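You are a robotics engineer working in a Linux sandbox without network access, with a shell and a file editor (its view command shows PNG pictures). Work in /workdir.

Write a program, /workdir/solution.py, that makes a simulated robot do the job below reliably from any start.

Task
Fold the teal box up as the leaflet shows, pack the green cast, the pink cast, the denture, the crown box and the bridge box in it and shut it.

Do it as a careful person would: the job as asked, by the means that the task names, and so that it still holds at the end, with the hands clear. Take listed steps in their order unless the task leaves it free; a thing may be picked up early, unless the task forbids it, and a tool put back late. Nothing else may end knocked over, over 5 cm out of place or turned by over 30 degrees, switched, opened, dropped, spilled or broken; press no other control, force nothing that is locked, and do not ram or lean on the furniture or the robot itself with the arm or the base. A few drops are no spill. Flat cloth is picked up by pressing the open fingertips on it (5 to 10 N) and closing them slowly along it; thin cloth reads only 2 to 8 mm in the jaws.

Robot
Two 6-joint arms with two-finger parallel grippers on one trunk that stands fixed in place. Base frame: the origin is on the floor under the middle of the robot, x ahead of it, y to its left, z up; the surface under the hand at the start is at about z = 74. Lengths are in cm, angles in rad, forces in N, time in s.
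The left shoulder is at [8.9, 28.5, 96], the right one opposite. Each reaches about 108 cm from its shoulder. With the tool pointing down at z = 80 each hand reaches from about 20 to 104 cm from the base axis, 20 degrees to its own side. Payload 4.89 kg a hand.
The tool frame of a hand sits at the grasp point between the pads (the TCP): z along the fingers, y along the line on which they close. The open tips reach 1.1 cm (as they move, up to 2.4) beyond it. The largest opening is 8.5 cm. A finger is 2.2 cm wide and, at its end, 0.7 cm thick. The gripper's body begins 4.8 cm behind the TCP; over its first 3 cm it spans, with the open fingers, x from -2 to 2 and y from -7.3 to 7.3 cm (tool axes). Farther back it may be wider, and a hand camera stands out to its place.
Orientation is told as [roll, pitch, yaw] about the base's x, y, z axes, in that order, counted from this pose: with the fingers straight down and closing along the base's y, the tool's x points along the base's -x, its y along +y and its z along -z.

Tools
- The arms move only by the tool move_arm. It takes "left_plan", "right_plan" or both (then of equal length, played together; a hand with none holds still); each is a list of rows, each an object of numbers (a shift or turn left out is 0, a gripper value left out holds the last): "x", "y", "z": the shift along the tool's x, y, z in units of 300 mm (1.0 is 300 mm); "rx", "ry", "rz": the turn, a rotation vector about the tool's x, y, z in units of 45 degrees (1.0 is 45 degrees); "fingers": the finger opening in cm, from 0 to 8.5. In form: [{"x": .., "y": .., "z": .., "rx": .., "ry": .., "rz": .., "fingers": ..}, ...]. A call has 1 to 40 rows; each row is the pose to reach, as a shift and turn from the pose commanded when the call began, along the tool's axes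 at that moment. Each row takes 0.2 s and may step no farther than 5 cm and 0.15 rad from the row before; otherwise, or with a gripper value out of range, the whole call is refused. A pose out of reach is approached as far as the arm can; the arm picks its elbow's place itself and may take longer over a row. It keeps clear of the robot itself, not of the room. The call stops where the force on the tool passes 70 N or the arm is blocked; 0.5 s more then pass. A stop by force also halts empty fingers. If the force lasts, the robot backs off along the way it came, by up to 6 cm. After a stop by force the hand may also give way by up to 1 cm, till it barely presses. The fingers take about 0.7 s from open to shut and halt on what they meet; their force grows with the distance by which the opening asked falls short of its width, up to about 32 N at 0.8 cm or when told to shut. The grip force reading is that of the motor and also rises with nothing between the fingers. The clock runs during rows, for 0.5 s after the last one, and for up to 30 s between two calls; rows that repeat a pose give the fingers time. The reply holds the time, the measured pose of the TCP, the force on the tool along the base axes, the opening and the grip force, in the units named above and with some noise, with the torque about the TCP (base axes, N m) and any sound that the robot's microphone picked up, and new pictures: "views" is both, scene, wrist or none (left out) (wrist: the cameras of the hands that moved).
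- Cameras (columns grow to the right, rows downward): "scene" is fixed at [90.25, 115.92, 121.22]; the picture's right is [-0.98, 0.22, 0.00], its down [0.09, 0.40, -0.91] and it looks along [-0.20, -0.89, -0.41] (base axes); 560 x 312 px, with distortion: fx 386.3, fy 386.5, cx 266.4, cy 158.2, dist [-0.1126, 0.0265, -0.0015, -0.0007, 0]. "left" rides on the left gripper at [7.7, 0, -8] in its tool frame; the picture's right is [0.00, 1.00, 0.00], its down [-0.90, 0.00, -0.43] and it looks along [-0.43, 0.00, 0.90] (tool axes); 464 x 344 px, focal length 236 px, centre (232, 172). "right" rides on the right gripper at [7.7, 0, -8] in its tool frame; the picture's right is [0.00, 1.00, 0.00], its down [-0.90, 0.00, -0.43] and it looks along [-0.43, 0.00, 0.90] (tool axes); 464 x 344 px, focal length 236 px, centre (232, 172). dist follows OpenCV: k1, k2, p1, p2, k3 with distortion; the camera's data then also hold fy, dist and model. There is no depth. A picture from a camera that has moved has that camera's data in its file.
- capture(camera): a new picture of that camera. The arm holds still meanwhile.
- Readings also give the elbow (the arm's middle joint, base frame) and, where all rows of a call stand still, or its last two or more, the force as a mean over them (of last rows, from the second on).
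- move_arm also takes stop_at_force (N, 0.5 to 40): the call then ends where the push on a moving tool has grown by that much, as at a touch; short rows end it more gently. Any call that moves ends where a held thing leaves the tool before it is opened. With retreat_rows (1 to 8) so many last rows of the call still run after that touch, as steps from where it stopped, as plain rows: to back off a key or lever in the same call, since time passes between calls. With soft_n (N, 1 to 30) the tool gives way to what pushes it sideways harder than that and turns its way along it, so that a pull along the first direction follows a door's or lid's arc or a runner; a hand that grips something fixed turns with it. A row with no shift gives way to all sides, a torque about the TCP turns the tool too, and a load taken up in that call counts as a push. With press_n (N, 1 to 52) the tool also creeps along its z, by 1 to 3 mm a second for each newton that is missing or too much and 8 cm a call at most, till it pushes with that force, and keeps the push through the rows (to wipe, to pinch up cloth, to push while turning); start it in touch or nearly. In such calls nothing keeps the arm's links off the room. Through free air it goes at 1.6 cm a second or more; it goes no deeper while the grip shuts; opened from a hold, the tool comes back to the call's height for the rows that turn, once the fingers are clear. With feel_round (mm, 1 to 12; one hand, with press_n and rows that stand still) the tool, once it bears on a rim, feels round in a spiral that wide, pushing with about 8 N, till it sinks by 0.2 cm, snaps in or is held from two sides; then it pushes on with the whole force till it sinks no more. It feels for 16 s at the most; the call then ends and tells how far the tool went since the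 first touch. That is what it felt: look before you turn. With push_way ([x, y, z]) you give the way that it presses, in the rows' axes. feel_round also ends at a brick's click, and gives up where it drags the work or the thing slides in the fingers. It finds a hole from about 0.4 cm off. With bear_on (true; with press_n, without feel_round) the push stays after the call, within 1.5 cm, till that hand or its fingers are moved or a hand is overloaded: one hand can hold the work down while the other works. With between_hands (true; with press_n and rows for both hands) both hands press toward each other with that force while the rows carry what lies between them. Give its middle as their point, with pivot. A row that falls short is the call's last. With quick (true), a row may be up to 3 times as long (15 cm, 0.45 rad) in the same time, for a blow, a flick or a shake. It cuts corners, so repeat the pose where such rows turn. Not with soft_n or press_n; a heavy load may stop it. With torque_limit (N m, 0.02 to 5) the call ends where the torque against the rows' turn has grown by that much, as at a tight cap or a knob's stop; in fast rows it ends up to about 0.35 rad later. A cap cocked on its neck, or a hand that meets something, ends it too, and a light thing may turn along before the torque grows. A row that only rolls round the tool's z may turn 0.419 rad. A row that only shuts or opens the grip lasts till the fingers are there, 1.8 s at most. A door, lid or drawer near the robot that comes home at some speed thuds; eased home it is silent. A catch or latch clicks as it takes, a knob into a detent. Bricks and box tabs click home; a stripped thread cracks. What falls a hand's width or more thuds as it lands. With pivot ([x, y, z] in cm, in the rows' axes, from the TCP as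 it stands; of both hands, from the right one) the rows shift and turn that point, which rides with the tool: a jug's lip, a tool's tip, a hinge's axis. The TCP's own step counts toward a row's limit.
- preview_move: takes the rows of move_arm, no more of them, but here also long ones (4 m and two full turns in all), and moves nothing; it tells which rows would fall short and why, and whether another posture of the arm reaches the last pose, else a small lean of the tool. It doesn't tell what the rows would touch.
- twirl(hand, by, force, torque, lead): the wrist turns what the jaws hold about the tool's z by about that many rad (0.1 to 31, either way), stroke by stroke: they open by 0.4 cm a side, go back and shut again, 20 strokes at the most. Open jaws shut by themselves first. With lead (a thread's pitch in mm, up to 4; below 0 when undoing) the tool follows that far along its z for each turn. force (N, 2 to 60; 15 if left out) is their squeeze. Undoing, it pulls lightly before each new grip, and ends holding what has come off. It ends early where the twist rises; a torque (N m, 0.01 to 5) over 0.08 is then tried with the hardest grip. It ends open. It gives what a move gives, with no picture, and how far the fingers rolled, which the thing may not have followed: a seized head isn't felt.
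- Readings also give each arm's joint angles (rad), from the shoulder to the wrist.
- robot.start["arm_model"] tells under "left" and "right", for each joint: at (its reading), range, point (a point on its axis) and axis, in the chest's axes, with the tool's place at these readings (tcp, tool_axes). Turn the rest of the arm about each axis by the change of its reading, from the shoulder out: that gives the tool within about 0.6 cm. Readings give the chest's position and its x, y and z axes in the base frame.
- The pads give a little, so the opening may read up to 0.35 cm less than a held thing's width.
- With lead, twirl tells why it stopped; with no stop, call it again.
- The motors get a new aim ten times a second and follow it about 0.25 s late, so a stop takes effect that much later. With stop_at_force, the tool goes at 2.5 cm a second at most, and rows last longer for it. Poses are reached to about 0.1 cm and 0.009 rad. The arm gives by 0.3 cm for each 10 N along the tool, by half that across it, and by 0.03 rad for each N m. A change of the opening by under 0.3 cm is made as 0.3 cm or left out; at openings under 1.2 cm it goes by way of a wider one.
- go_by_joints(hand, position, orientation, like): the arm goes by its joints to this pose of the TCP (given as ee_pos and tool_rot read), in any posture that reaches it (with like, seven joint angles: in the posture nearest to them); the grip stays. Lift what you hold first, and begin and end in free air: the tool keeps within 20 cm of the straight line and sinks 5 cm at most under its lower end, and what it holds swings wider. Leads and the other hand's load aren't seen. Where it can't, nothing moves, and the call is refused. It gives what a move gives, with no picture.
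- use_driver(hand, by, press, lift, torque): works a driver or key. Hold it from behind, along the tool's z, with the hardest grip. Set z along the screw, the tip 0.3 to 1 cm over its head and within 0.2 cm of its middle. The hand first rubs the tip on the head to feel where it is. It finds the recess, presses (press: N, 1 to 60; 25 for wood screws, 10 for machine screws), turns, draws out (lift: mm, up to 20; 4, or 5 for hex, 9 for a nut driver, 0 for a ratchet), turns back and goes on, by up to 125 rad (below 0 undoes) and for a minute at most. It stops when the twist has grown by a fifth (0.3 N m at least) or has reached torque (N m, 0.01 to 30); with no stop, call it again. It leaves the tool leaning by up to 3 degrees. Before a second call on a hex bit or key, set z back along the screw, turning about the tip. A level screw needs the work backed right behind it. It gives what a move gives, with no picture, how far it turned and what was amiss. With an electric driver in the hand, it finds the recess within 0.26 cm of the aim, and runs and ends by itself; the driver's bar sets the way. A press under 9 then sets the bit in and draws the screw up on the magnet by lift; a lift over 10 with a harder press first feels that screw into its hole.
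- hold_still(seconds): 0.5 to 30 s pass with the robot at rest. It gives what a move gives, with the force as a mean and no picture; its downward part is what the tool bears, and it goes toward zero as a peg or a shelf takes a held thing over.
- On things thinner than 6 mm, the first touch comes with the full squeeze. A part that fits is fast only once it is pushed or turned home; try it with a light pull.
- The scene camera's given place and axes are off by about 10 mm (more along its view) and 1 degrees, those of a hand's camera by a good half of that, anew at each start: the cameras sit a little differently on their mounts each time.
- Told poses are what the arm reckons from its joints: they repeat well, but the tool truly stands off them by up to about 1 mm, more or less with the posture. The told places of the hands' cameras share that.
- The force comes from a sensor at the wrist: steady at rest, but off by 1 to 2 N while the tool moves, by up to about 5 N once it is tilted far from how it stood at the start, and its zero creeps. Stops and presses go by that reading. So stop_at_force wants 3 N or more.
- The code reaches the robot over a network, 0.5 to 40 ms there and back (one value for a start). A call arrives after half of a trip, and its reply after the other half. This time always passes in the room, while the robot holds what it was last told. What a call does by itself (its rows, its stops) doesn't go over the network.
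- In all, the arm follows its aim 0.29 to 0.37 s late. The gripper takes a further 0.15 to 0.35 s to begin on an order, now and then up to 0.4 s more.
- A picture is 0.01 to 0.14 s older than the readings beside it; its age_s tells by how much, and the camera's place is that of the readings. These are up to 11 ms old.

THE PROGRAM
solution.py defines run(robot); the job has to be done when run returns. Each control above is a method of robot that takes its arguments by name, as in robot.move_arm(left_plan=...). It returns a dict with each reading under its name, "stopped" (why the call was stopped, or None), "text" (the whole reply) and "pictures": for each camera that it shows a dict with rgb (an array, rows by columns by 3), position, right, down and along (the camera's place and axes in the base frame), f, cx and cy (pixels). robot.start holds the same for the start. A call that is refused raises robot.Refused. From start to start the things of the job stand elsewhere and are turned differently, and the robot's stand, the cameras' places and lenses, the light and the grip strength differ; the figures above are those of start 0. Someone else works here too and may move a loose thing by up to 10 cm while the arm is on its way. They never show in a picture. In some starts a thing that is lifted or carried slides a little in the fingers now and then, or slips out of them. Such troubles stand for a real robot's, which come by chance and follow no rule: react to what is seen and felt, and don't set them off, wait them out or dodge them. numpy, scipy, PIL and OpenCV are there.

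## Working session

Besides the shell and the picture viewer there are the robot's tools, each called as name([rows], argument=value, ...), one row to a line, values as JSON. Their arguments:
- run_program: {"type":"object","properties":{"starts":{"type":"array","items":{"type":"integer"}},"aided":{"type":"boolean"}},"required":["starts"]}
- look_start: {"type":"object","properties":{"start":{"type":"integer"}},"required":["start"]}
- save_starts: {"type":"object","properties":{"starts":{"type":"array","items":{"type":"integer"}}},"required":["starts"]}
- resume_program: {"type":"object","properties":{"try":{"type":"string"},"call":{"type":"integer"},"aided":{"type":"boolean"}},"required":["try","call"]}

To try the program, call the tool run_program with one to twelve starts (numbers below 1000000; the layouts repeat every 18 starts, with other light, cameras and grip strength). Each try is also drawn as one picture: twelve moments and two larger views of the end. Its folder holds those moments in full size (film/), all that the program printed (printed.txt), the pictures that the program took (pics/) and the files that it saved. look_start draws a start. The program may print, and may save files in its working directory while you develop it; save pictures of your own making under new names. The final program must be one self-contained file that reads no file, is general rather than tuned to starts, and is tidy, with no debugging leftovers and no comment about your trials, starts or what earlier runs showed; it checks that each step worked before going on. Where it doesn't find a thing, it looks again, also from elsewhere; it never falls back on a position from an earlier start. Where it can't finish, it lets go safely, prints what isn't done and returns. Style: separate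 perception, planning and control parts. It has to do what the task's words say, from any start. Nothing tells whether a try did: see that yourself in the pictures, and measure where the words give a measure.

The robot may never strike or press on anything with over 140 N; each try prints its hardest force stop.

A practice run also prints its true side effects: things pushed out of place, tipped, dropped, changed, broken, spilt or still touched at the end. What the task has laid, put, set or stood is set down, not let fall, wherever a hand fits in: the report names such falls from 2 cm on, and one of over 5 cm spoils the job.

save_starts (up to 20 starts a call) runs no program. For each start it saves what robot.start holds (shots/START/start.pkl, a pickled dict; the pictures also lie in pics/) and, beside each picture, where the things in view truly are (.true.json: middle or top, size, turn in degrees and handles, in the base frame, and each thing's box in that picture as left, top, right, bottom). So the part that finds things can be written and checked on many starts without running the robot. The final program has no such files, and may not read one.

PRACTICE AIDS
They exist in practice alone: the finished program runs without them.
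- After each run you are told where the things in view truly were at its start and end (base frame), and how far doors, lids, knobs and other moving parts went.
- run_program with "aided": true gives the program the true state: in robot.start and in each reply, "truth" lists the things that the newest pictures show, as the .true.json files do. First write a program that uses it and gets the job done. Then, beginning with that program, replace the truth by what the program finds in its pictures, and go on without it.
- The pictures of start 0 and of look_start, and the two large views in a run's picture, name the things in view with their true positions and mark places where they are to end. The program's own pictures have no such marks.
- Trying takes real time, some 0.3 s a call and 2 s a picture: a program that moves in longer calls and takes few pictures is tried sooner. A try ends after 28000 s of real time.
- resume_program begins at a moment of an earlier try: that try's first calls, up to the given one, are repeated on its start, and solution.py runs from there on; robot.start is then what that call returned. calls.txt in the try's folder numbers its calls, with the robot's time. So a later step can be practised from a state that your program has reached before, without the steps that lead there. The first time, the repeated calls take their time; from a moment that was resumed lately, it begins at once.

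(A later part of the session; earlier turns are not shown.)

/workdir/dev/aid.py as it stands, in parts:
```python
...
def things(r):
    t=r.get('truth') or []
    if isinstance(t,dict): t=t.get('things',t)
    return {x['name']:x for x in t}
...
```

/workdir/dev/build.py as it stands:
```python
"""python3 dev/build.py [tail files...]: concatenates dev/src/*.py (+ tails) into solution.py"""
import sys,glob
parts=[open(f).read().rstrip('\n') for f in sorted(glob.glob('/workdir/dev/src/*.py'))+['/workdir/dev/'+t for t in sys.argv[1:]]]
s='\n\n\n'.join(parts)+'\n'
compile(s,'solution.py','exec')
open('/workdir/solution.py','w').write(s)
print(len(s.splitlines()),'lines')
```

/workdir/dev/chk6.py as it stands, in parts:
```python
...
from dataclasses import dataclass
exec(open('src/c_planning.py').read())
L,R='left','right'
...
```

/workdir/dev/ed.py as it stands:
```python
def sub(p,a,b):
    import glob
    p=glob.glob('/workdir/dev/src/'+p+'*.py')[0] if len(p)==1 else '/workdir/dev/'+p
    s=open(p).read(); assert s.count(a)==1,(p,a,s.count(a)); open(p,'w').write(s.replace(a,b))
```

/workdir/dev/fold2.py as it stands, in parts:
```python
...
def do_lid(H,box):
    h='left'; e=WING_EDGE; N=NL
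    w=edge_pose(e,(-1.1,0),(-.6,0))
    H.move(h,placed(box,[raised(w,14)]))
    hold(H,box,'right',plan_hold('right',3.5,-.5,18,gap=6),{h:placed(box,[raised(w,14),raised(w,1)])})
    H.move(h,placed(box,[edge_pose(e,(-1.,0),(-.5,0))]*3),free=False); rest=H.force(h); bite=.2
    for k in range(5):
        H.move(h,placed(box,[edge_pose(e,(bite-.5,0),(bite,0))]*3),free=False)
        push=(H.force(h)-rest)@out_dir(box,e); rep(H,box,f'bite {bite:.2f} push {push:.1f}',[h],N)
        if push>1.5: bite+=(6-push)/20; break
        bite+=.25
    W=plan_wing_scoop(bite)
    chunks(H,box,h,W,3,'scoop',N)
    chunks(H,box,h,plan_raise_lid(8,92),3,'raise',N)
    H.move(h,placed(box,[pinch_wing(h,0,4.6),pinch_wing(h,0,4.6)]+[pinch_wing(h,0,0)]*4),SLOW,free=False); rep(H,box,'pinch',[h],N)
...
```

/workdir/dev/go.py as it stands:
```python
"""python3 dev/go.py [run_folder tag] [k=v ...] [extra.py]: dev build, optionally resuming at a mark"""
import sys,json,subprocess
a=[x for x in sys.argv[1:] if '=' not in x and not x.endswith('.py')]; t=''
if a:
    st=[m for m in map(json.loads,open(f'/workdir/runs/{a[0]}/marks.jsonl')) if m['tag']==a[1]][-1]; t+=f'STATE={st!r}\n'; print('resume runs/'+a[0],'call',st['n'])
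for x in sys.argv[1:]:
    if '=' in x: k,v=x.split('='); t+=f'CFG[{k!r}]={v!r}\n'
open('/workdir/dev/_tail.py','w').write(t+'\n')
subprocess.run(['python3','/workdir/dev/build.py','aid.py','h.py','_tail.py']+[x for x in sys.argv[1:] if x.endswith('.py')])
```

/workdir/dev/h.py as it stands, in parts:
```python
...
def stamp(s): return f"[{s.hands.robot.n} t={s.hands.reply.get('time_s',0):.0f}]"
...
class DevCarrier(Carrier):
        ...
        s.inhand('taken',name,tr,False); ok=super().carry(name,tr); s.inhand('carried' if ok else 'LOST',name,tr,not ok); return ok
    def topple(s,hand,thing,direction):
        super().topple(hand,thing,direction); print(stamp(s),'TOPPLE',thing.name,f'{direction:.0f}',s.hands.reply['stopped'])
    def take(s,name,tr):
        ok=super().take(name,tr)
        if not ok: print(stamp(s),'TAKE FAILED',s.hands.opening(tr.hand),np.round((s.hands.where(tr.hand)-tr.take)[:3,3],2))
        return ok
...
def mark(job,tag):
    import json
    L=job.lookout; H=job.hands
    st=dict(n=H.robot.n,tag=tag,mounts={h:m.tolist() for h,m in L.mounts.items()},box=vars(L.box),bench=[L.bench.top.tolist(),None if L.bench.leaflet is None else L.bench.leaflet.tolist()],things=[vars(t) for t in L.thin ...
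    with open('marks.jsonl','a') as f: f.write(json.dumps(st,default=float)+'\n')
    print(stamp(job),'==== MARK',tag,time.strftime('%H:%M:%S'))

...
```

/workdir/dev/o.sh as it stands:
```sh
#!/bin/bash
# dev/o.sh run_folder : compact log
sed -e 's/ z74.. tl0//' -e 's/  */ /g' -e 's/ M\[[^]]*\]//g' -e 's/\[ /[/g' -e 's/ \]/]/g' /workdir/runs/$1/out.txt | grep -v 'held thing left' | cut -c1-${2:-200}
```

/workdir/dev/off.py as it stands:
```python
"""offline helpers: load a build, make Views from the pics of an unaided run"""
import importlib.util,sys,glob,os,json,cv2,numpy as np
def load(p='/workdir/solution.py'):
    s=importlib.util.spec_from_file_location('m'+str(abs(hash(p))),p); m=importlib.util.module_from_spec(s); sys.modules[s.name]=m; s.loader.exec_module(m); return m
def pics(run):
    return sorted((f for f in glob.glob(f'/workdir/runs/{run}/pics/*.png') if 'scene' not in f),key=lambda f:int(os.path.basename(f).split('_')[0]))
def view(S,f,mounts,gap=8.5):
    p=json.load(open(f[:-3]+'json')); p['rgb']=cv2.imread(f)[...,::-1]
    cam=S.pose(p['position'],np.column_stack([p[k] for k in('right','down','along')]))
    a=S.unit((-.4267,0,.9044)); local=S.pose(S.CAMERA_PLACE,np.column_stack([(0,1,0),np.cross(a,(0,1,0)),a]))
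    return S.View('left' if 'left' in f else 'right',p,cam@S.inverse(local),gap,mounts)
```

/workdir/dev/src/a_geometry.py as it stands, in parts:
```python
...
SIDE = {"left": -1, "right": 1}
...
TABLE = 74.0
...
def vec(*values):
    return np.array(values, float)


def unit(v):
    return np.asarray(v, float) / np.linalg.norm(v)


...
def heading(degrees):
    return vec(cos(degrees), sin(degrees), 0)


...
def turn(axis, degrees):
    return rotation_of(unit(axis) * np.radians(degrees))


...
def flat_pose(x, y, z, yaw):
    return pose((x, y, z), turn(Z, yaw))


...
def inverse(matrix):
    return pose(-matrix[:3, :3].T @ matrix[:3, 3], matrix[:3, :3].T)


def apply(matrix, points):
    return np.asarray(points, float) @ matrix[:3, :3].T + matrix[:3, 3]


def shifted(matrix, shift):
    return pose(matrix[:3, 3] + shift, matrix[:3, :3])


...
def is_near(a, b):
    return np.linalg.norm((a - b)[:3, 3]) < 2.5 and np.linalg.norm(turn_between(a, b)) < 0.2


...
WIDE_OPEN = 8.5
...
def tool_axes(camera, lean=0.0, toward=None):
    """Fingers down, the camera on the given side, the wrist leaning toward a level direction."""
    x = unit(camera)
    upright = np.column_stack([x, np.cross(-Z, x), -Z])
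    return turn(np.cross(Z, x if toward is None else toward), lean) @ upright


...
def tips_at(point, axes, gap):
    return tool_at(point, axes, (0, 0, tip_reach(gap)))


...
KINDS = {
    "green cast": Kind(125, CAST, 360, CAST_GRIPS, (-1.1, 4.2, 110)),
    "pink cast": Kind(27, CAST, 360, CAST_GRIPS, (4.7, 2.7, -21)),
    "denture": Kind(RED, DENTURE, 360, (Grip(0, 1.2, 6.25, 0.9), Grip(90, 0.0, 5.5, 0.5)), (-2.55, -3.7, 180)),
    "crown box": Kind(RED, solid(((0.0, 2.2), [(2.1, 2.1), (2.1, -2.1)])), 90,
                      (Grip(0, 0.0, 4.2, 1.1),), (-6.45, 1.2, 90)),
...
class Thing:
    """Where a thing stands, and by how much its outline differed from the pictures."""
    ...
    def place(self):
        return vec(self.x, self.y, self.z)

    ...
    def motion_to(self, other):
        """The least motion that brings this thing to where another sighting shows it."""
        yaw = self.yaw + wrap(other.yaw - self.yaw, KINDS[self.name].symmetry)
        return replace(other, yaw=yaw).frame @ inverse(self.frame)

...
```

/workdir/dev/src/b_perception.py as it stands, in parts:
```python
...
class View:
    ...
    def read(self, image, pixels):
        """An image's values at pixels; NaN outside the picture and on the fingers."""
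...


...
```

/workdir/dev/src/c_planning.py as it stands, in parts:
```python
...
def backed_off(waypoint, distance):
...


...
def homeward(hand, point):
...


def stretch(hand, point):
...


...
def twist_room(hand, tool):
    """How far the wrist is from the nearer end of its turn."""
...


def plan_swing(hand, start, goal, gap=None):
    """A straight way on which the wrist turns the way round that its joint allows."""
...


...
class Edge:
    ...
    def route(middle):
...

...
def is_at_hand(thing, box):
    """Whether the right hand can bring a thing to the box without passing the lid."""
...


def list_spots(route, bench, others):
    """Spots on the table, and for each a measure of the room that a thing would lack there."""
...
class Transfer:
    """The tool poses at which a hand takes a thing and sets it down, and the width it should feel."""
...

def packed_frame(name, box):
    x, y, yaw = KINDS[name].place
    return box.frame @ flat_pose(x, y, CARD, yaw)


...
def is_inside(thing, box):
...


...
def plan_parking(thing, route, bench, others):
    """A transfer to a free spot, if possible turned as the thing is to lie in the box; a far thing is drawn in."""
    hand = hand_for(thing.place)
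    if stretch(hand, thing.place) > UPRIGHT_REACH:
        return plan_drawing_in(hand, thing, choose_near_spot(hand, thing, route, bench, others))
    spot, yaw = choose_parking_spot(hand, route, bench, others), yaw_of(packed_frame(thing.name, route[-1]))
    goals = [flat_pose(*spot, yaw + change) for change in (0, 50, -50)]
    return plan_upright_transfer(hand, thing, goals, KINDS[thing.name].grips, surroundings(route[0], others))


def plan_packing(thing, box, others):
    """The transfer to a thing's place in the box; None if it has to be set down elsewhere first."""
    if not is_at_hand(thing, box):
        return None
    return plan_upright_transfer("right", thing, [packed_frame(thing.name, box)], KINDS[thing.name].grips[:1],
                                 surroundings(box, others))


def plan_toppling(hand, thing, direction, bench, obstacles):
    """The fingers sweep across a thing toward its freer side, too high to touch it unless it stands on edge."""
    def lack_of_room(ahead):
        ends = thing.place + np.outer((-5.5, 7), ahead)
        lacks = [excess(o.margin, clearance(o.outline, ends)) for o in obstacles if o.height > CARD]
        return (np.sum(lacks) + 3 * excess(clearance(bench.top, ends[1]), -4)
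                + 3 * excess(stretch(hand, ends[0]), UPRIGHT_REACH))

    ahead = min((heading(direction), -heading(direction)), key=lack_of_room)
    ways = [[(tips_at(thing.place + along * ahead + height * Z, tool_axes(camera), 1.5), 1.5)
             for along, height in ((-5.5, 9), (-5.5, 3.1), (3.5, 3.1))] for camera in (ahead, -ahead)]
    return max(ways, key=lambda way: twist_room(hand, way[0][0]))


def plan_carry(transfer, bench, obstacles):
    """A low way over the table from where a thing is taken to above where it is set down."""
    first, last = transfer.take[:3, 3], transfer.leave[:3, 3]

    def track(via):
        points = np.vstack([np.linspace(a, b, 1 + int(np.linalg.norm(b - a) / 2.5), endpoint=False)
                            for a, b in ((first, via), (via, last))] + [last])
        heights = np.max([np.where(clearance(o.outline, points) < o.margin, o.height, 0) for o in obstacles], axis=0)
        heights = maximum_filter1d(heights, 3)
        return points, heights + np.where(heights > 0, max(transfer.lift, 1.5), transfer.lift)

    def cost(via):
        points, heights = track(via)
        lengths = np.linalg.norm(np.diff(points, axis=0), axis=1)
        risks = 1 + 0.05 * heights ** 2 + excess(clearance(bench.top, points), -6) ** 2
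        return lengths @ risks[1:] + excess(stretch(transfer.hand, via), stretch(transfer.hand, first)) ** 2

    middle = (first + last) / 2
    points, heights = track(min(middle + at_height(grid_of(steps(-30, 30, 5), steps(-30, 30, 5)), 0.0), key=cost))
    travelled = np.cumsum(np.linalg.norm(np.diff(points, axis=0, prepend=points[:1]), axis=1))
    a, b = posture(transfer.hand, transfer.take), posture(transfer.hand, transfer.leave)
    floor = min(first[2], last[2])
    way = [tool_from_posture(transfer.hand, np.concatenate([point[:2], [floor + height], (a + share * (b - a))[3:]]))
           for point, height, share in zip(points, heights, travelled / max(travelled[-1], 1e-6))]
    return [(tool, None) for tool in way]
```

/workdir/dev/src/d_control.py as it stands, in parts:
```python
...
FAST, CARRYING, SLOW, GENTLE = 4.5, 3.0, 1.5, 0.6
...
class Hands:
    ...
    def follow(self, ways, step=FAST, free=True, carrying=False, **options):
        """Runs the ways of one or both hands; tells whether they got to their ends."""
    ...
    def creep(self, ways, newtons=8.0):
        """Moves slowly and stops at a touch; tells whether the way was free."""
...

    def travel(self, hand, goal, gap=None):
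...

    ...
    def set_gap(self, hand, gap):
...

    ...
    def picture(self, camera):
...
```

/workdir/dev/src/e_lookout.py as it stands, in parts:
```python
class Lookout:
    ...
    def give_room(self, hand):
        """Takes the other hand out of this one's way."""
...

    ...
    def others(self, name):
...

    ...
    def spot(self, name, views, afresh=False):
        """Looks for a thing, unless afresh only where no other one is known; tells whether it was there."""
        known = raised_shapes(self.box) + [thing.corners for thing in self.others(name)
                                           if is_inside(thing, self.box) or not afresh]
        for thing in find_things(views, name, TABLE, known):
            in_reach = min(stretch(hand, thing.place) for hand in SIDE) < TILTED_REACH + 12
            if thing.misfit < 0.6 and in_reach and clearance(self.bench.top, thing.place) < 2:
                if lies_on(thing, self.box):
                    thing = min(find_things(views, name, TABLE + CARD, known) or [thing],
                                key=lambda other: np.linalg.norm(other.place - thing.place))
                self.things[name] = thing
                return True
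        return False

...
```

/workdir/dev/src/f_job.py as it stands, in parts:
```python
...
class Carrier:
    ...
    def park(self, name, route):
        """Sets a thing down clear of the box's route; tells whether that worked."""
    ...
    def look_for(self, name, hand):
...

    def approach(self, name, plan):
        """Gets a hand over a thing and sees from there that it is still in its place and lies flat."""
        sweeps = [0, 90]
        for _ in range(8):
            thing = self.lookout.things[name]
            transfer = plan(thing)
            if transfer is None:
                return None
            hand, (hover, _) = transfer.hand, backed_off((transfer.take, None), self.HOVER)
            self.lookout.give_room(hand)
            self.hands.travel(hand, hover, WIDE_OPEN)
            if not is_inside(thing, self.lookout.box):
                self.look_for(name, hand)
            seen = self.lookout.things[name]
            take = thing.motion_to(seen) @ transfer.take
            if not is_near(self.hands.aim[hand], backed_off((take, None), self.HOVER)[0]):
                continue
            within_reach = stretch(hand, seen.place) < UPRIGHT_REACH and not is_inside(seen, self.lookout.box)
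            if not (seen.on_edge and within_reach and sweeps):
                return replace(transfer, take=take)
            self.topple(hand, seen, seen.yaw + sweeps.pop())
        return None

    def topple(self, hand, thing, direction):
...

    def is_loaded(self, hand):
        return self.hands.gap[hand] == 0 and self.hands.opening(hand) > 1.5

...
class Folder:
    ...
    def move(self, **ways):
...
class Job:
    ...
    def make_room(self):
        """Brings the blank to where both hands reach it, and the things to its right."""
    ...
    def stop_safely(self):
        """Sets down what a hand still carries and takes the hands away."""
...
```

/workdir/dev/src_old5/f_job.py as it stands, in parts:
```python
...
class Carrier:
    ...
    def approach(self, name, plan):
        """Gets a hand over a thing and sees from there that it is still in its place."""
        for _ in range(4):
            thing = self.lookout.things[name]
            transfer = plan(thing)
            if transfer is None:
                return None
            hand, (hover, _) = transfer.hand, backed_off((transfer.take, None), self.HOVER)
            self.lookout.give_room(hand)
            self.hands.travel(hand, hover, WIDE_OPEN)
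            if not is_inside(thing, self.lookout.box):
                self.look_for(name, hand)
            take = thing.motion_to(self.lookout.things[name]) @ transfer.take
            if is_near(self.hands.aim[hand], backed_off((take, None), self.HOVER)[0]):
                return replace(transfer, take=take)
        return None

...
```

View /workdir/dev/v/a.png

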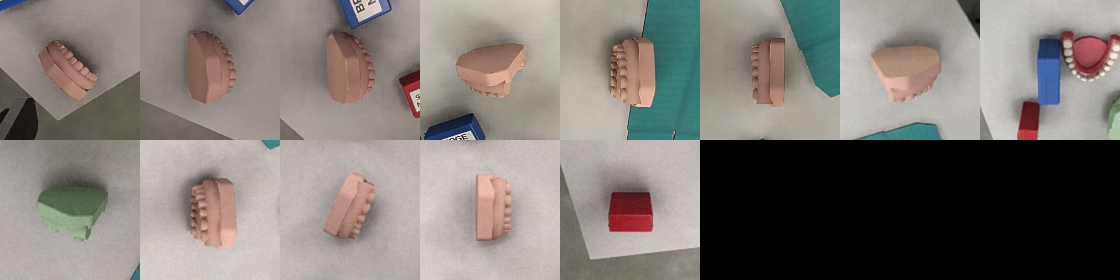

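```bash
cd /workdir/dev; sed -e "s/key=(r\['name'\],.*/key=(r['name'],tuple(np.round(t['centre'])),round(tool[2,3]\/5),round(S.yaw_of(tool)\/20))/" x6.py > x7.py; python3 x7.py | grep -E '^20[89] (green|bridge)'; ./o.sh 074_start208 150 | tail -12
```

```text
208 bridge box tilt 90 h 14 blobs 1 | bridg err 0.6,0.1 yaw -0 m 0.40
208 bridge box tilt 90 h 14 blobs 1 | bridg err 0.4,0.4 yaw 2 m 0.38
208 bridge box tilt 90 h 14 blobs 1 | bridg err 0.9,0.5 yaw 0 m 0.48
208 bridge box tilt 90 h 34 blobs 1 | bridg err 0.5,0.1 yaw 2 m 0.40
209 green cast tilt 93 h 14 blobs 1 | green err 0.5,1.2 yaw -2 m 0.21
209 green cast tilt 93 h 14 blobs 1 | green err 0.4,0.1 yaw -4 m 0.63
209 green cast tilt 93 h 34 blobs 1 | green err 0.1,0.5 yaw -5 m 0.51
209 green cast tilt 93 h 14 blobs 1 | green err 0.4,0.1 yaw -4 m 0.62
RESULT denture True 0
Trouble RESULT crown box the right hand did not get through (None)
STOOD bridge box across 0 ([72.5, -32.6, 75.9], 90)
[270 t=533] spot bridge box 1v true 72.5,-32.6,74.0,32 tilt 90 err 0.57,0.14,-0 m0.40
[273 t=545] TOPPLE bridge box 122 None
[275 t=549] spot bridge box 1v true 69.5,-27.8,74.0,32 tilt 90 err 0.30,0.37,4 m0.38
[277 t=550] spot bridge box 1v true 69.5,-27.8,74.0,32 tilt 90 err 0.46,0.28,4 m0.39
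 MOVED 279 bridge box [69.5 -27.8 75.9] [76.1 -23.3 75.9] tilt 90 hand 5
[280 t=560] TOPPLE bridge box 36 None
[282 t=561] spot bridge box 1v true 76.1,-23.2,74.0,36 tilt 90 NOT FOUND
[284 t=563] spot bridge box 1v true 76.1,-23.2,74.0,36 tilt 90 err 0.44,0.24,-8 m0.33
RESULT bridge box False 90
```

```bash
cd /workdir/dev; cat > x8.py <<'E'
exec(open('ed.py').read())
import re
s=open('src/c_planning.py').read()
a=s.index('def plan_toppling'); b=s.index('def plan_carry')
open('src/c_planning.py','w').write(s[:a]+s[b:])
s=open('src/f_job.py').read(); old=open('src_old5/f_job.py').read()
a=s.index('    def approach'); b=s.index('    def is_loaded')
open('src/f_job.py','w').write(s[:a]+old[old.index('    def approach'):old.index('    def is_loaded')]+s[b:])
sub('f','''        """Gets a hand over a thing and sees from there that it is still in its place."""
        for _ in range(4):
''','''        """Gets a hand over a thing and sees from there that it still lies as it did."""
        for _ in range(5):
''')
sub('f','''            take = thing.motion_to(self.lookout.things[name]) @ transfer.take
            if is_near(self.hands.aim[hand], backed_off((take, None), self.HOVER)[0]):
''','''            seen = self.lookout.things[name]
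            take = thing.motion_to(seen) @ transfer.take
            if seen.on_edge == thing.on_edge and is_near(self.hands.aim[hand], backed_off((take, None), self.HOVER)[0]):
''')
sub('c','''def packed_frame(name, box):''','''def plan_laying_flat(hand, thing, spot):
    """A thing that stands on edge is taken as it comes and set down aslant, so that it tips over."""
    take = max((tips_at(thing.place + 1.8 * Z, tool_axes(way * heading(thing.yaw)), 3.0) for way in (-1, 1)),
               key=lambda tool: twist_room(hand, tool))
    home = unit(homeward(hand, spot))
    leave = tips_at(spot + 2.3 * Z, tool_axes(turn(Z, -SIDE[hand] * 135) @ home, 50, home), 3.0)
    return Transfer(hand, take, leave, 4.3, play=4.2, tolerance=2.7, lift=3.0)


def packed_frame(name, box):''')
sub('c','''    goals = [flat_pose(*spot, yaw + change) for change in (0, 50, -50)]
''','''    if thing.on_edge and not is_inside(thing, route[0]):
        return plan_laying_flat(hand, thing, spot)
    goals = [flat_pose(*spot, yaw + change) for change in (0, 50, -50)]
''')
sub('c','''    if not is_at_hand(thing, box):
        return None''','''    if not is_at_hand(thing, box) or (thing.on_edge and not is_inside(thing, box)):
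        return None''')
sub('e','thing.misfit < 0.6 and','thing.misfit < 0.75 and')
sub('h.py','''    def topple(s,hand,thing,direction):
        super().topple(hand,thing,direction); print(stamp(s),'TOPPLE',thing.name,f'{direction:.0f}',s.hands.reply['stopped'])
''','')
sub('h.py','''        ok=super().take(name,tr)''','''        ok=super().take(name,tr)
        if tr.play>4: print(stamp(s),'LAYING FLAT',name,ok)''')
E
python3 x8.py; diff src_old5/f_job.py src/f_job.py; grep -n 'misfit' src/*.py | cut -c1-160
```

```text
47c47
<         carried = self.take(transfer) and self.carry(name, transfer)
---
>         carried = self.take(name, transfer) and self.carry(name, transfer)
74,75c74,75
<         """Gets a hand over a thing and sees from there that it is still in its place."""
<         for _ in range(4):
---
>         """Gets a hand over a thing and sees from there that it still lies as it did."""
>         for _ in range(5):
85,86c85,87
<             take = thing.motion_to(self.lookout.things[name]) @ transfer.take
<             if is_near(self.hands.aim[hand], backed_off((take, None), self.HOVER)[0]):
---
>             seen = self.lookout.things[name]
>             take = thing.motion_to(seen) @ transfer.take
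>             if seen.on_edge == thing.on_edge and is_near(self.hands.aim[hand], backed_off((take, None), self.HOVER)[0]):
93c94
<     def take(self, transfer):
---
>     def take(self, name, transfer):
97c98
<         if not hands.creep({hand: [around]}):
---
>         if not hands.creep({hand: [around]}) or self.lookout.has_gone(name, hand):
src/a_geometry.py:326:    misfit: float = 0.0
src/a_geometry.py:343:        return self.misfit > 0.25
src/b_perception.py:136:    def misfit(self, box, mount=None):
src/b_perception.py:204:            lambda v: np.concatenate([e.misfit(state(v)) for e in edges] + [0.02 * (v - first)]),
src/b_perception.py:254:    def misfit(v):
src/b_perception.py:255:        return np.concatenate([e.misfit(boxes(v)[k], v[6 * hands.index(e.view.hand):][:6]) for k, e in edges]
src/b_perception.py:261:        values = least_squares(misfit, values, loss="soft_l1", f_scale=reach / 5, max_nfev=8).x
src/b_perception.py:433:    misfits = np.hypot((gaps - change @ terms.T).std(axis=1), 0.4 * change[:, 2])
src/b_perception.py:434:    best = misfits.argmin()
src/b_perception.py:435:    return Thing(name, *places[best], level, yaws[best], misfits[best])
src/b_perception.py:444:                   key=lambda thing: thing.misfit)
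src/b_perception.py:447:    for thing, blob in sorted(sightings, key=lambda pair: pair[0].misfit):
src/b_perception.py:451:        elif thing.misfit < 0.3:
src/b_perception.py:454:    return sorted((thing for thing in things if thing.name == name), key=lambda thing: thing.misfit)
src/e_lookout.py:68:            if thing.misfit < 0.75 and in_reach and clearance(self.bench.top, thing.place) < 2:
```

```bash
cd /workdir/dev; python3 - <<'E'
exec(open('ed.py').read())
sub('f','''        for _ in range(5):
            thing = self.lookout.things[name]
''','''        for looks_left in (4, 3, 2, 1, 0):
            thing = self.lookout.things[name]
''')
sub('f','''            if seen.on_edge == thing.on_edge and is_near(self.hands.aim[hand], backed_off((take, None), self.HOVER)[0]):
''','''            plan_holds = seen.on_edge == thing.on_edge or not looks_left
            if plan_holds and is_near(self.hands.aim[hand], backed_off((take, None), self.HOVER)[0]):
''')
E
cat > v7.py <<'E'
# on-edge practice: stand each thing on edge, then park it
import random
def main(job,tag):
    C=job.carrier; H=job.hands; L=job.lookout; hand='right'
    if not tag: job.make_room(); mark(job,'room')
    route=[L.box]
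    for name in [n for n in KINDS if n!='denture']*2:
      try:
        L.give_room(hand)
        spots,cost=list_spots(route,L.bench,L.others(name)); spot=spots[(cost+np.abs(stretch(hand,spots)-55)).argmin()]
        th=L.things[name]; opts=[]
        for g in KINDS[name].grips:
          for cam in (-90,90):
            c=heading(th.yaw+g.across+cam); p=apply(th.frame,vec(0,g.offset,1.3)); a=tips_at(p,tool_axes(c),g.width)
            home=unit(homeward(hand,spot)); b=tips_at(spot,tool_axes(turn(Z,random.uniform(-200,-150))@home,-74),g.width)
            b=shifted(b,(TABLE+.1-apply(b@inverse(a),th.corners)[:,2].min())*Z)
            if twist_room(hand,a)>5 and twist_room(hand,b)>0: opts.append((a,b,g))
        if not opts: continue
        a,b,g=random.choice(opts)
        H.travel(hand,backed_off((a,None),9)[0],WIDE_OPEN); H.move(hand,[(a,None)],SLOW); H.set_gap(hand,0.0)
        H.follow({hand:[(shifted(a,14*Z),None)]+plan_swing(hand,shifted(a,14*Z),shifted(b,14*Z))+[(shifted(b,3*Z),None)]},CARRYING); H.creep({hand:[(b,None)]},4); H.set_gap(hand,WIDE_OPEN)
        H.follow({hand:[backed_off((H.aim[hand],None),7),(shifted(backed_off((H.aim[hand],None),7)[0],12*Z),None)]})
        H.picture(hand); t=things(H.robot.last).get(name); print('STOOD',name,'across',g.across,t and (t['centre'],t['tilt']))
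        L.things[name]=replace(th,x=spot[0],y=spot[1]); C.look_for(name,hand)
        for k in range(3):
            ok=C.park(name,route); t=things(H.robot.last).get(name)
            if not L.things[name].on_edge: break
        print('RESULT',name,ok,k,t and t['tilt'])
      except Failure as e: print('Trouble RESULT',name,e); job.stop_safely()
E
cd ..; python3 dev/go.py v7.py
```

```text
2513 lines
```

run_program(starts=[212,213,214,215], aided=true)

```text
start 212: the program ran to its end; ended at 564 s after 277 calls; force stops 0; side effects: none; picture: runs/075_start212/film.png
truly, at the start (base frame, cm): teal box middle [77.0, 29.7, 74.1], turned -57.0 degrees; green cast middle [89.0, 60.5, 75.3], turned 85.0 degrees; teal box inside top [77.2, 29.8, 74.3], turned -57.0 degrees; pink cast middle [109.8, 59.7, 75.3], turned 74.0 degrees; denture middle [68.6, -4.7, 75.0], turned -116.0 degrees; crown box middle [53.1, 5.2, 75.1], turned 60.0 degrees; bridge box middle [49.9, -2.9, 75.1], turned 165.0 degrees; teal box left front ear middle [61.2, 34.2, 74.1], turned to -0.0 degrees (shut 90.0, open 0.0); teal box inner wall middle [62.7, 20.4, 74.1], turned to -0.0 degrees (shut 90.0, open 0.0); teal box right front ear middle [74.7, 13.4, 74.1], turned to -0.0 degrees (shut 90.0, open 0.0); teal box left side middle [70.3, 40.1, 74.1], turned to 0.0 degrees (shut 90.0, open 0.0); teal box wall top middle [65.2, 22.1, 74.1], turned to -0.0 degrees (shut 90.0, open 0.0); teal box front wall middle [67.8, 23.7, 74.1], turned to -0.0 degrees (shut 90.0, open 0.0); teal box left back ear middle [79.3, 45.9, 74.1], turned to 0.0 degrees (shut 90.0, open 0.0); teal box right side middle [83.8, 19.2, 74.1], turned to 0.0 degrees (shut 90.0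, open 0.0)
truly, at the end (base frame, cm): teal box middle [52.2, 4.3, 74.2], turned -62.0 degrees; green cast middle [68.6, -29.9, 75.3], turned -92.0 degrees; teal box inside top [52.3, 4.4, 74.3], turned -62.0 degrees; pink cast middle [78.0, -12.7, 75.3], turned 98.0 degrees; denture middle [74.0, -26.0, 75.0], turned 120.0 degrees; crown box middle [84.4, -24.4, 75.1], turned 120.0 degrees; bridge box middle [59.1, -24.9, 75.1], turned -152.0 degrees; teal box right front ear middle [48.5, -11.7, 74.2], turned to 0.0 degrees (shut 90.0, open 0.0); teal box right side middle [58.0, -6.7, 74.2], turned to 0.0 degrees (shut 90.0, open 0.0); teal box right back ear middle [67.5, -1.6, 74.2], turned to 0.1 degrees (shut 90.0, open 0.0); teal box front wall middle [42.5, -0.8, 74.2], turned to 0.0 degrees (shut 90.0, open 0.0); teal box wall top middle [39.8, -2.3, 74.2], turned to -0.0 degrees (shut 90.0, open 0.0); teal box inner wall middle [37.1, -3.7, 74.2], turned to -0.0 degrees (shut 90.0, open 0.0); teal box right lid wing middle [76.6, 4.4, 74.2], turned to 0.0 degrees (shut 90.0, open 0.0); teal box back wall middle [61.8, 9.4, 74.2], turned to -0.0 degrees (shut 90.0, open 0.0); teal box lid middle [71.0, 14.3, 74.1], turned to 0.0 degrees (shut 90.0, open 0.0)
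truly, parts that move: teal box left front ear turns from 90 (shut) to 0 (open) degrees: -0 at the start, -0 to 0.1 on the way, 0.1 at the end; teal box inner wall turns from 90 (shut) to 0 (open) degrees: -0 at the start, -0 to -0 on the way, -0 at the end; teal box right front ear turns from 90 (shut) to 0 (open) degrees: -0 at the start, -0 to -0 on the way, 0 at the end; teal box left side turns from 90 (shut) to 0 (open) degrees: 0 at the start, 0 to 0 on the way, 0 at the end; teal box wall top turns from 90 (shut) to 0 (open) degrees: -0 at the start, -0 to -0 on the way, -0 at the end; teal box front wall turns from 90 (shut) to 0 (open) degrees: -0 at the start, -0 to -0 on the way, 0 at the end; teal box left back ear turns from 90 (shut) to 0 (open) degrees: 0 at the start, 0 to 0 on the way, 0 at the end; teal box right side turns from 90 (shut) to 0 (open) degrees: 0 at the start, 0 to 0 on the way, 0 at the end

start 213: the program ran to its end; ended at 664 s after 321 calls; force stops 1, the hardest at 70 N; side effects: none; picture: runs/075_start213/film.png
truly, at the start (base frame, cm): teal box middle [74.0, 20.1, 74.1], turned -16.0 degrees; green cast middle [98.4, 56.9, 75.3], turned -37.0 degrees; teal box inside top [74.1, 20.3, 74.3], turned -16.0 degrees; pink cast middle [108.8, 54.6, 75.3], turned 64.0 degrees; denture middle [78.9, -6.2, 75.0], turned 153.0 degrees; crown box middle [58.7, -13.7, 75.1], turned 165.0 degrees; bridge box middle [51.4, 6.2, 75.1], turned 32.0 degrees; teal box left lid wing middle [69.1, 44.1, 74.1], turned to 0.0 degrees (shut 90.0, open 0.0); teal box left back ear middle [65.1, 33.9, 74.1], turned to 0.0 degrees (shut 90.0, open 0.0); teal box lid middle [79.9, 40.6, 74.1], turned to -0.0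 degrees (shut 90.0, open 0.0); teal box lid flap middle [82.7, 50.2, 74.1], turned to 0.0 degrees (shut 90.0, open 0.0); teal box inner wall middle [69.3, 3.7, 74.1], turned to -0.0 degrees (shut 90.0, open 0.0); teal box back wall middle [77.0, 30.6, 74.1], turned to -0.0 degrees (shut 90.0, open 0.0); teal box wall top middle [70.1, 6.6, 74.1], turned to -0.0 degrees (shut 90.0, open 0.0); teal box left side middle [62.1, 23.5, 74.1], turned to 0.0 degrees (shut 90.0, open 0.0); teal box left front ear middle [59.1, 13.2, 74.1], turned to -0.0 degrees (shut 90.0, open 0.0)
truly, at the end (base frame, cm): teal box middle [54.4, -0.1, 74.2], turned -52.0 degrees; green cast middle [77.1, -38.2, 75.3], turned 178.0 degrees; teal box inside top [54.5, 0.0, 74.3], turned -52.0 degrees; pink cast middle [82.9, -12.6, 75.3], turned 106.0 degrees; denture middle [76.9, -29.0, 75.0], turned 127.0 degrees; crown box middle [85.0, -25.7, 75.1], turned 106.0 degrees; bridge box middle [71.1, -34.2, 75.1], turned -175.0 degrees; teal box right front ear middle [53.5, -16.5, 74.2], turned to 0.0 degrees (shut 90.0, open 0.0); teal box right side middle [62.0, -9.9, 74.2], turned to 0.0 degrees (shut 90.0, open 0.0); teal box right back ear middle [70.5, -3.4, 74.2], turned to 0.1 degrees (shut 90.0, open 0.0); teal box front wall middle [45.8, -6.8, 74.2], turned to 0.0 degrees (shut 90.0, open 0.0)
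truly, parts that move: teal box left lid wing turns from 90 (shut) to 0 (open) degrees: 0 at the start, 0 to 0.1 on the way, 0.1 at the end; teal box left back ear turns from 90 (shut) to 0 (open) degrees: 0 at the start, 0 to 0.1 on the way, 0.1 at the end; teal box lid turns from 90 (shut) to 0 (open) degrees: -0 at the start, -0 to -0 on the way, 0 at the end; teal box lid flap turns from 90 (shut) to 0 (open) degrees: 0 at the start, 0 to 0 on the way, 0 at the end; teal box inner wall turns from 90 (shut) to 0 (open) degrees: -0 at the start, -0 to -0 on the way, 0 at the end; teal box back wall turns from 90 (shut) to 0 (open) degrees: -0 at the start, -0 to -0 on the way, -0 at the end; teal box wall top turns from 90 (shut) to 0 (open) degrees: -0 at the start, -0 to -0 on the way, 0 at the end; teal box left side turns from 90 (shut) to 0 (open) degrees: 0 at the start, 0 to 0.1 on the way, 0.1 at the end

start 214: the program ran to its end; ended at 625 s after 299 calls; force stops 0; side effects: none; picture: runs/075_start214/film.png
truly, at the start (base frame, cm): teal box middle [65.3, 19.3, 74.1], turned -22.0 degrees; green cast middle [90.5, 57.6, 75.3], turned 100.0 degrees; teal box inside top [65.3, 19.5, 74.3], turned -22.0 degrees; pink cast middle [109.5, 57.4, 75.3], turned 163.0 degrees; denture middle [62.8, -9.1, 75.0], turned -154.0 degrees; crown box middle [78.0, -5.4, 75.1], turned -56.0 degrees; bridge box middle [41.4, 0.6, 75.1], turned -70.0 degrees; teal box left back ear middle [57.7, 33.9, 74.1], turned to 0.0 degrees (shut 90.0, open 0.0); teal box left lid wing middle [62.7, 43.6, 74.1], turned to 0.0 degrees (shut 90.0, open 0.0); teal box left side middle [53.7, 23.9, 74.1], turned to 0.0 degrees (shut 90.0, open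 0.0); teal box lid middle [73.1, 39.1, 74.1], turned to -0.0 degrees (shut 90.0, open 0.0); teal box inner wall middle [59.0, 3.5, 74.1], turned to -0.0 degrees (shut 90.0, open 0.0); teal box back wall middle [69.3, 29.5, 74.1], turned to -0.0 degrees (shut 90.0, open 0.0); teal box wall top middle [60.1, 6.3, 74.1], turned to -0.0 degrees (shut 90.0, open 0.0); teal box lid flap middle [76.8, 48.4, 74.1], turned to 0.0 degrees (shut 90.0, open 0.0); teal box front wall middle [61.2, 9.2, 74.1], turned to -0.0 degrees (shut 90.0, open 0.0)
truly, at the end (base frame, cm): teal box middle [51.9, 4.1, 74.2], turned -61.0 degrees; green cast middle [80.8, -9.2, 75.3], turned -130.0 degrees; teal box inside top [52.0, 4.2, 74.3], turned -61.0 degrees; pink cast middle [77.6, -21.6, 75.3], turned -86.0 degrees; denture middle [70.0, -36.0, 75.0], turned 119.0 degrees; crown box middle [65.5, -28.4, 75.1], turned -62.0 degrees; bridge box middle [86.0, -25.0, 75.1], turned -151.0 degrees; teal box right back ear middle [67.3, -1.5, 74.2], turned to 0.1 degrees (shut 90.0, open 0.0); teal box right lid wing middle [76.3, 4.8, 74.2], turned to 0.1 degrees (shut 90.0, open 0.0); teal box right side middle [57.9, -6.7, 74.2], turned to 0.0 degrees (shut 90.0, open 0.0); leaflet middle [107.3, 8.6, 87.3], turned -129.0 degrees; teal box right front ear middle [48.5, -12.0, 74.2], turned to 0.0 degrees (shut 90.0, open 0.0); teal box back wall middle [61.4, 9.4, 74.2], turned to -0.0 degrees (shut 90.0, open 0.0); teal box lid middle [70.5, 14.5, 74.1], turned to 0.0 degrees (shut 90.0, open 0.0)
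truly, parts that move: teal box left back ear turns from 90 (shut) to 0 (open) degrees: 0 at the start, 0 to 0.1 on the way, 0 at the end; teal box left lid wing turns from 90 (shut) to 0 (open) degrees: 0 at the start, 0 to 0.1 on the way, 0.1 at the end; teal box left side turns from 90 (shut) to 0 (open) degrees: 0 at the start, 0 to 0.1 on the way, 0 at the end; teal box lid turns from 90 (shut) to 0 (open) degrees: -0 at the start, -0 to -0 on the way, 0 at the end; teal box inner wall turns from 90 (shut) to 0 (open) degrees: -0 at the start, -0 to -0 on the way, 0 at the end; teal box back wall turns from 90 (shut) to 0 (open) degrees: -0 at the start, -0 to -0 on the way, -0 at the end; teal box wall top turns from 90 (shut) to 0 (open) degrees: -0 at the start, -0 to -0 on the way, 0 at the end; teal box lid flap turns from 90 (shut) to 0 (open) degrees: 0 at the start, 0 to 0 on the way, 0 at the end

start 215: the program ran to its end; ended at 614 s after 303 calls; force stops 0; side effects: none; picture: runs/075_start215/film.png
truly, at the start (base frame, cm): teal box middle [73.7, 22.9, 74.1], turned -52.0 degrees; green cast middle [109.3, 46.8, 75.3], turned 143.0 degrees; teal box inside top [73.8, 23.0, 74.3], turned -52.0 degrees; pink cast middle [103.7, 59.0, 75.3], turned 59.0 degrees; denture middle [81.2, -5.6, 75.0], turned 127.0 degrees; crown box middle [60.1, -1.5, 75.1], turned 179.0 degrees; bridge box middle [43.8, 5.4, 75.1], turned 80.0 degrees; teal box left side middle [66.0, 32.6, 74.1], turned to 0.0 degrees (shut 90.0, open 0.0); teal box left front ear middle [57.6, 26.0, 74.1], turned to -0.0 degrees (shut 90.0, open 0.0); teal box left back ear middle [74.5, 39.2, 74.1], turned to 0.0 degrees (shut 90.0, open 0.0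); teal box front wall middle [65.1, 16.1, 74.1], turned to -0.0 degrees (shut 90.0, open 0.0); teal box left lid wing middle [83.8, 45.1, 74.1], turned to 0.0 degrees (shut 90.0, open 0.0); teal box back wall middle [82.3, 29.6, 74.1], turned to -0.0 degrees (shut 90.0, open 0.0); teal box wall top middle [62.6, 14.2, 74.1], turned to -0.0 degrees (shut 90.0, open 0.0); teal box inner wall middle [60.2, 12.4, 74.1], turned to -0.0 degrees (shut 90.0, open 0.0); teal box right front ear middle [72.8, 6.5, 74.1], turned to -0.0 degrees (shut 90.0, open 0.0)
truly, at the end (base frame, cm): teal box middle [54.1, -0.4, 74.1], turned -52.0 degrees; green cast middle [75.5, -18.2, 76.6], turned -86.0 degrees; teal box inside top [54.2, -0.3, 74.3], turned -52.0 degrees; pink cast middle [96.0, -21.5, 75.3], turned 143.0 degrees; denture middle [79.1, -30.0, 75.0], turned 125.0 degrees; crown box middle [68.4, -38.3, 75.1], turned 15.0 degrees; bridge box middle [68.0, -27.0, 75.1], turned 38.0 degrees; teal box right front ear middle [53.4, -16.8, 74.2], turned to 0.0 degrees (shut 90.0, open 0.0); teal box right side middle [61.8, -10.1, 74.2], turned to 0.0 degrees (shut 90.0, open 0.0); teal box right back ear middle [70.2, -3.4, 74.2], turned to 0.0 degrees (shut 90.0, open 0.0); teal box front wall middle [45.5, -7.2, 74.2], turned to 0.0 degrees (shut 90.0, open 0.0); teal box wall top middle [43.1, -9.1, 74.2], turned to 0.0 degrees (shut 90.0, open 0.0); teal box inner wall middle [40.7, -11.0, 74.2], turned to 0.0 degrees (shut 90.0, open 0.0); teal box right lid wing middle [78.1, 4.2, 74.2], turned to 0.0 degrees (shut 90.0, open 0.0); teal box back wall middle [62.7, 6.4, 74.1], turned to 0.0 degrees (shut 90.0, open 0.0); teal box lid middle [70.8, 12.9, 74.1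], turned to 0.0 degrees (shut 90.0, open 0.0)
truly, parts that move: teal box left side turns from 90 (shut) to 0 (open) degrees: 0 at the start, 0 to 0 on the way, 0 at the end; teal box left front ear turns from 90 (shut) to 0 (open) degrees: -0 at the start, -0 to -0 on the way, 0 at the end; teal box left back ear turns from 90 (shut) to 0 (open) degrees: 0 at the start, 0 to 0 on the way, 0 at the end; teal box front wall turns from 90 (shut) to 0 (open) degrees: -0 at the start, -0 to -0 on the way, 0 at the end; teal box left lid wing turns from 90 (shut) to 0 (open) degrees: 0 at the start, 0 to 0 on the way, 0 at the end; teal box back wall turns from 90 (shut) to 0 (open) degrees: -0 at the start, -0 to -0 on the way, 0 at the end; teal box wall top turns from 90 (shut) to 0 (open) degrees: -0 at the start, -0 to -0 on the way, 0 at the end; teal box inner wall turns from 90 (shut) to 0 (open) degrees: -0 at the start, -0 to -0 on the way, 0 at the end
```

```bash
cd /workdir
for d in runs/075_*; do echo == $d; dev/o.sh $(basename $d) 120 | sed -n '/MARK room/,$p' | grep -E 'STOOD|RESULT|LAYING|FAILED|NOT FOUND|Error|GONE|STOPPED|LOST' | uniq | head -45; done
```

```text
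== runs/075_start212
STOOD green cast across 0 ([55.1, -26.6, 75.3], 180)
RESULT green cast True 0 180
STOOD pink cast across 0 ([67.8, -11.7, 75.3], 0)
RESULT pink cast True 0 0
STOOD bridge box across 0 ([68.4, -37.2, 75.9], 90)
[185 t=367] LAYING FLAT bridge box True
RESULT bridge box True 0 90
STOOD green cast across 0 ([58.6, -23.3, 76.7], 109)
[207 t=418] LAYING FLAT green cast True
RESULT green cast True 0 180
STOOD pink cast across 0 ([55.6, -25.8, 75.3], 180)
RESULT pink cast True 0 180
STOOD crown box across 0 ([57.4, -24.6, 76.1], 90)
[249 t=502] LAYING FLAT crown box True
RESULT crown box True 0 0
STOOD bridge box across 90 ([48.6, -26.2, 75.1], 0)
[264 t=541] spot bridge box 1v true 48.6,-26.2,74.0,-160 tilt 0 NOT FOUND
RESULT bridge box True 0 0
== runs/075_start213
STOOD green cast across 90 ([57.9, -26.3, 76.6], 93)
[171 t=333] LAYING FLAT green cast True
RESULT green cast True 0 93
STOOD pink cast across 90 ([57.7, -26.6, 76.6], 93)
[195 t=382] LAYING FLAT pink cast True
RESULT pink cast True 0 180
STOOD crown box across 0 ([58.4, -27.4, 76.1], 90)
[219 t=438] LAYING FLAT crown box True
RESULT crown box True 0 0
STOOD bridge box across 90 ([58.4, -27.3, 76.9], 90)
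[241 t=488] LAYING FLAT bridge box True
RESULT bridge box True 0 None
STOOD green cast across 90 None
[265 t=540] LAYING FLAT green cast True
RESULT green cast True 0 180
STOOD pink cast across 0 ([64.8, -25.2, 75.3], 180)
RESULT pink cast True 0 180
STOOD crown box across 0 ([58.7, -27.1, 76.1], 90)
[307 t=630] LAYING FLAT crown box True
RESULT crown box True 0 0
 STOPPED 315 stopped in row 3 (right hand): the force on the tool passed its limit at 70 N (the readings are from after 
Trouble RESULT bridge box the right hand did not get through (stopped in row 3 (right hand): the force on the tool passe
== runs/075_start214
STOOD green cast across 0 ([55.9, -28.5, 75.3], 180)
RESULT green cast True 0 180
STOOD pink cast across 90 ([55.2, -26.9, 75.3], 180)
RESULT pink cast True 0 180
STOOD crown box across 0 ([57.5, -24.5, 76.1], 90)
[187 t=378] LAYING FLAT crown box True
RESULT crown box True 0 0
STOOD bridge box across 90 ([57.6, -24.4, 76.9], 90)
[209 t=428] LAYING FLAT bridge box True
RESULT bridge box True 0 180
STOOD green cast across 90 ([60.6, -23.2, 75.3], 180)
RESULT green cast True 0 180
STOOD pink cast across 0 ([59.3, -24.1, 76.7], 109)
[249 t=518] LAYING FLAT pink cast True
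RESULT pink cast True 0 109
STOOD crown box across 0 ([57.5, -24.2, 76.1], 90)
[263 t=546] spot crown box 1v true 57.5,-24.2,74.0,120 tilt 90 NOT FOUND
[271 t=561] LAYING FLAT crown box True
RESULT crown box True 0 0
STOOD bridge box across 0 ([49.9, -24.1, 75.1], 0)
[286 t=598] spot bridge box 1v true 49.9,-24.1,74.0,115 tilt 0 NOT FOUND
RESULT bridge box True 0 0
== runs/075_start215
STOOD green cast across 90 ([69.0, -23.7, 76.6], 93)
[160 t=318] LAYING FLAT green cast True
RESULT green cast True 0 93
STOOD pink cast across 90 ([59.5, -28.5, 76.6], 93)
[185 t=374] LAYING FLAT pink cast True
RESULT pink cast True 0 180
STOOD crown box across 0 ([66.7, -35.0, 76.1], 90)
[207 t=421] LAYING FLAT crown box True
RESULT crown box True 0 0
STOOD bridge box across 0 ([57.8, -27.1, 75.9], 90)
[231 t=475] LAYING FLAT bridge box True
RESULT bridge box True 0 90
Trouble RESULT green cast the right hand did not get through (None)
 STOPPED 246 stopped in row 19 (right hand): the arm was blocked (forearm on something outside); the commanded pose is n
 STOPPED 247 stopped in row 2 (right hand): the arm was blocked (forearm on something outside); the commanded pose is no
STOOD pink cast across 90 ([95.3, -22.8, 75.3], 180)
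RESULT pink cast True 0 180
STOOD crown box across 0 ([72.4, -36.9, 76.1], 90)
[278 t=562] LAYING FLAT crown box True
RESULT crown box True 0 180
STOOD bridge box across 0 ([58.6, -27.6, 75.1], 0)
RESULT bridge box True 0 0
```

```bash
cd /workdir; dev/o.sh 075_start213 110 | tail -5; dev/o.sh 075_start215 110 | grep -B4 -A3 'Trouble RESULT green'; cd dev; python3 - <<'E'
exec(open('ed.py').read())
sub('c','tool_axes(turn(Z, -SIDE[hand] * 135) @ home, 50, home)','tool_axes(turn(Z, -SIDE[hand] * 120) @ home, 52, home)')
sub('v7.py','''        for k in range(3):
            ok=C.park(name,route); t=things(H.robot.last).get(name)
            if not L.things[name].on_edge: break
''','''        for k in range(5):
            ok=C.park(name,route); t=things(H.robot.last).get(name)
            if t and not 20<t['tilt']<160: break
''')
sub('v7.py',"!='denture']*2","!='denture']*4")
sub('v7.py',"-74)","-70)")
sub('v7.py',"th=L.things[name]; opts=[]","C.approach(name,lambda t:plan_parking(t,route,L.bench,L.others(name))); th=L.things[name]; opts=[]")
E
cd ..; python3 dev/go.py v7.py
```

```text
[312 t=642] spot crown box 1v true 85.0,-25.7,74.0,106 tilt 0 err 0.04,0.04,-1 m0.10
RESULT crown box True 0 0
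 STOPPED 315 stopped in row 3 (right hand): the force on the tool passed its limit at 70 N (the readings are f
Trouble RESULT bridge box the right hand did not get through (stopped in row 3 (right hand): the force on the 
 MOVED 316 bridge box [69.9 -34.3 75.1] [71. -34.2 75.1] tilt 180 hand 5
[233 t=480] down 0.76
 MOVED 234 bridge box [58.1 -26.7 77.4] [60.1 -25. 75.9] tilt 90 hand 5
[236 t=484] spot bridge box 1v true 60.1,-25.0,74.0,80 tilt 90 err 1.13,-0.06,-5 m0.20
RESULT bridge box True 0 90
Trouble RESULT green cast the right hand did not get through (None)
 STOPPED 246 stopped in row 19 (right hand): the arm was blocked (forearm on something outside); the commanded
 STOPPED 247 stopped in row 2 (right hand): the arm was blocked (forearm on something outside); the commanded 
 MOVED 248 pink cast [88.2 -23.1 83.] [95.3 -22.8 75.3] tilt 180 hand 12
2513 lines
```

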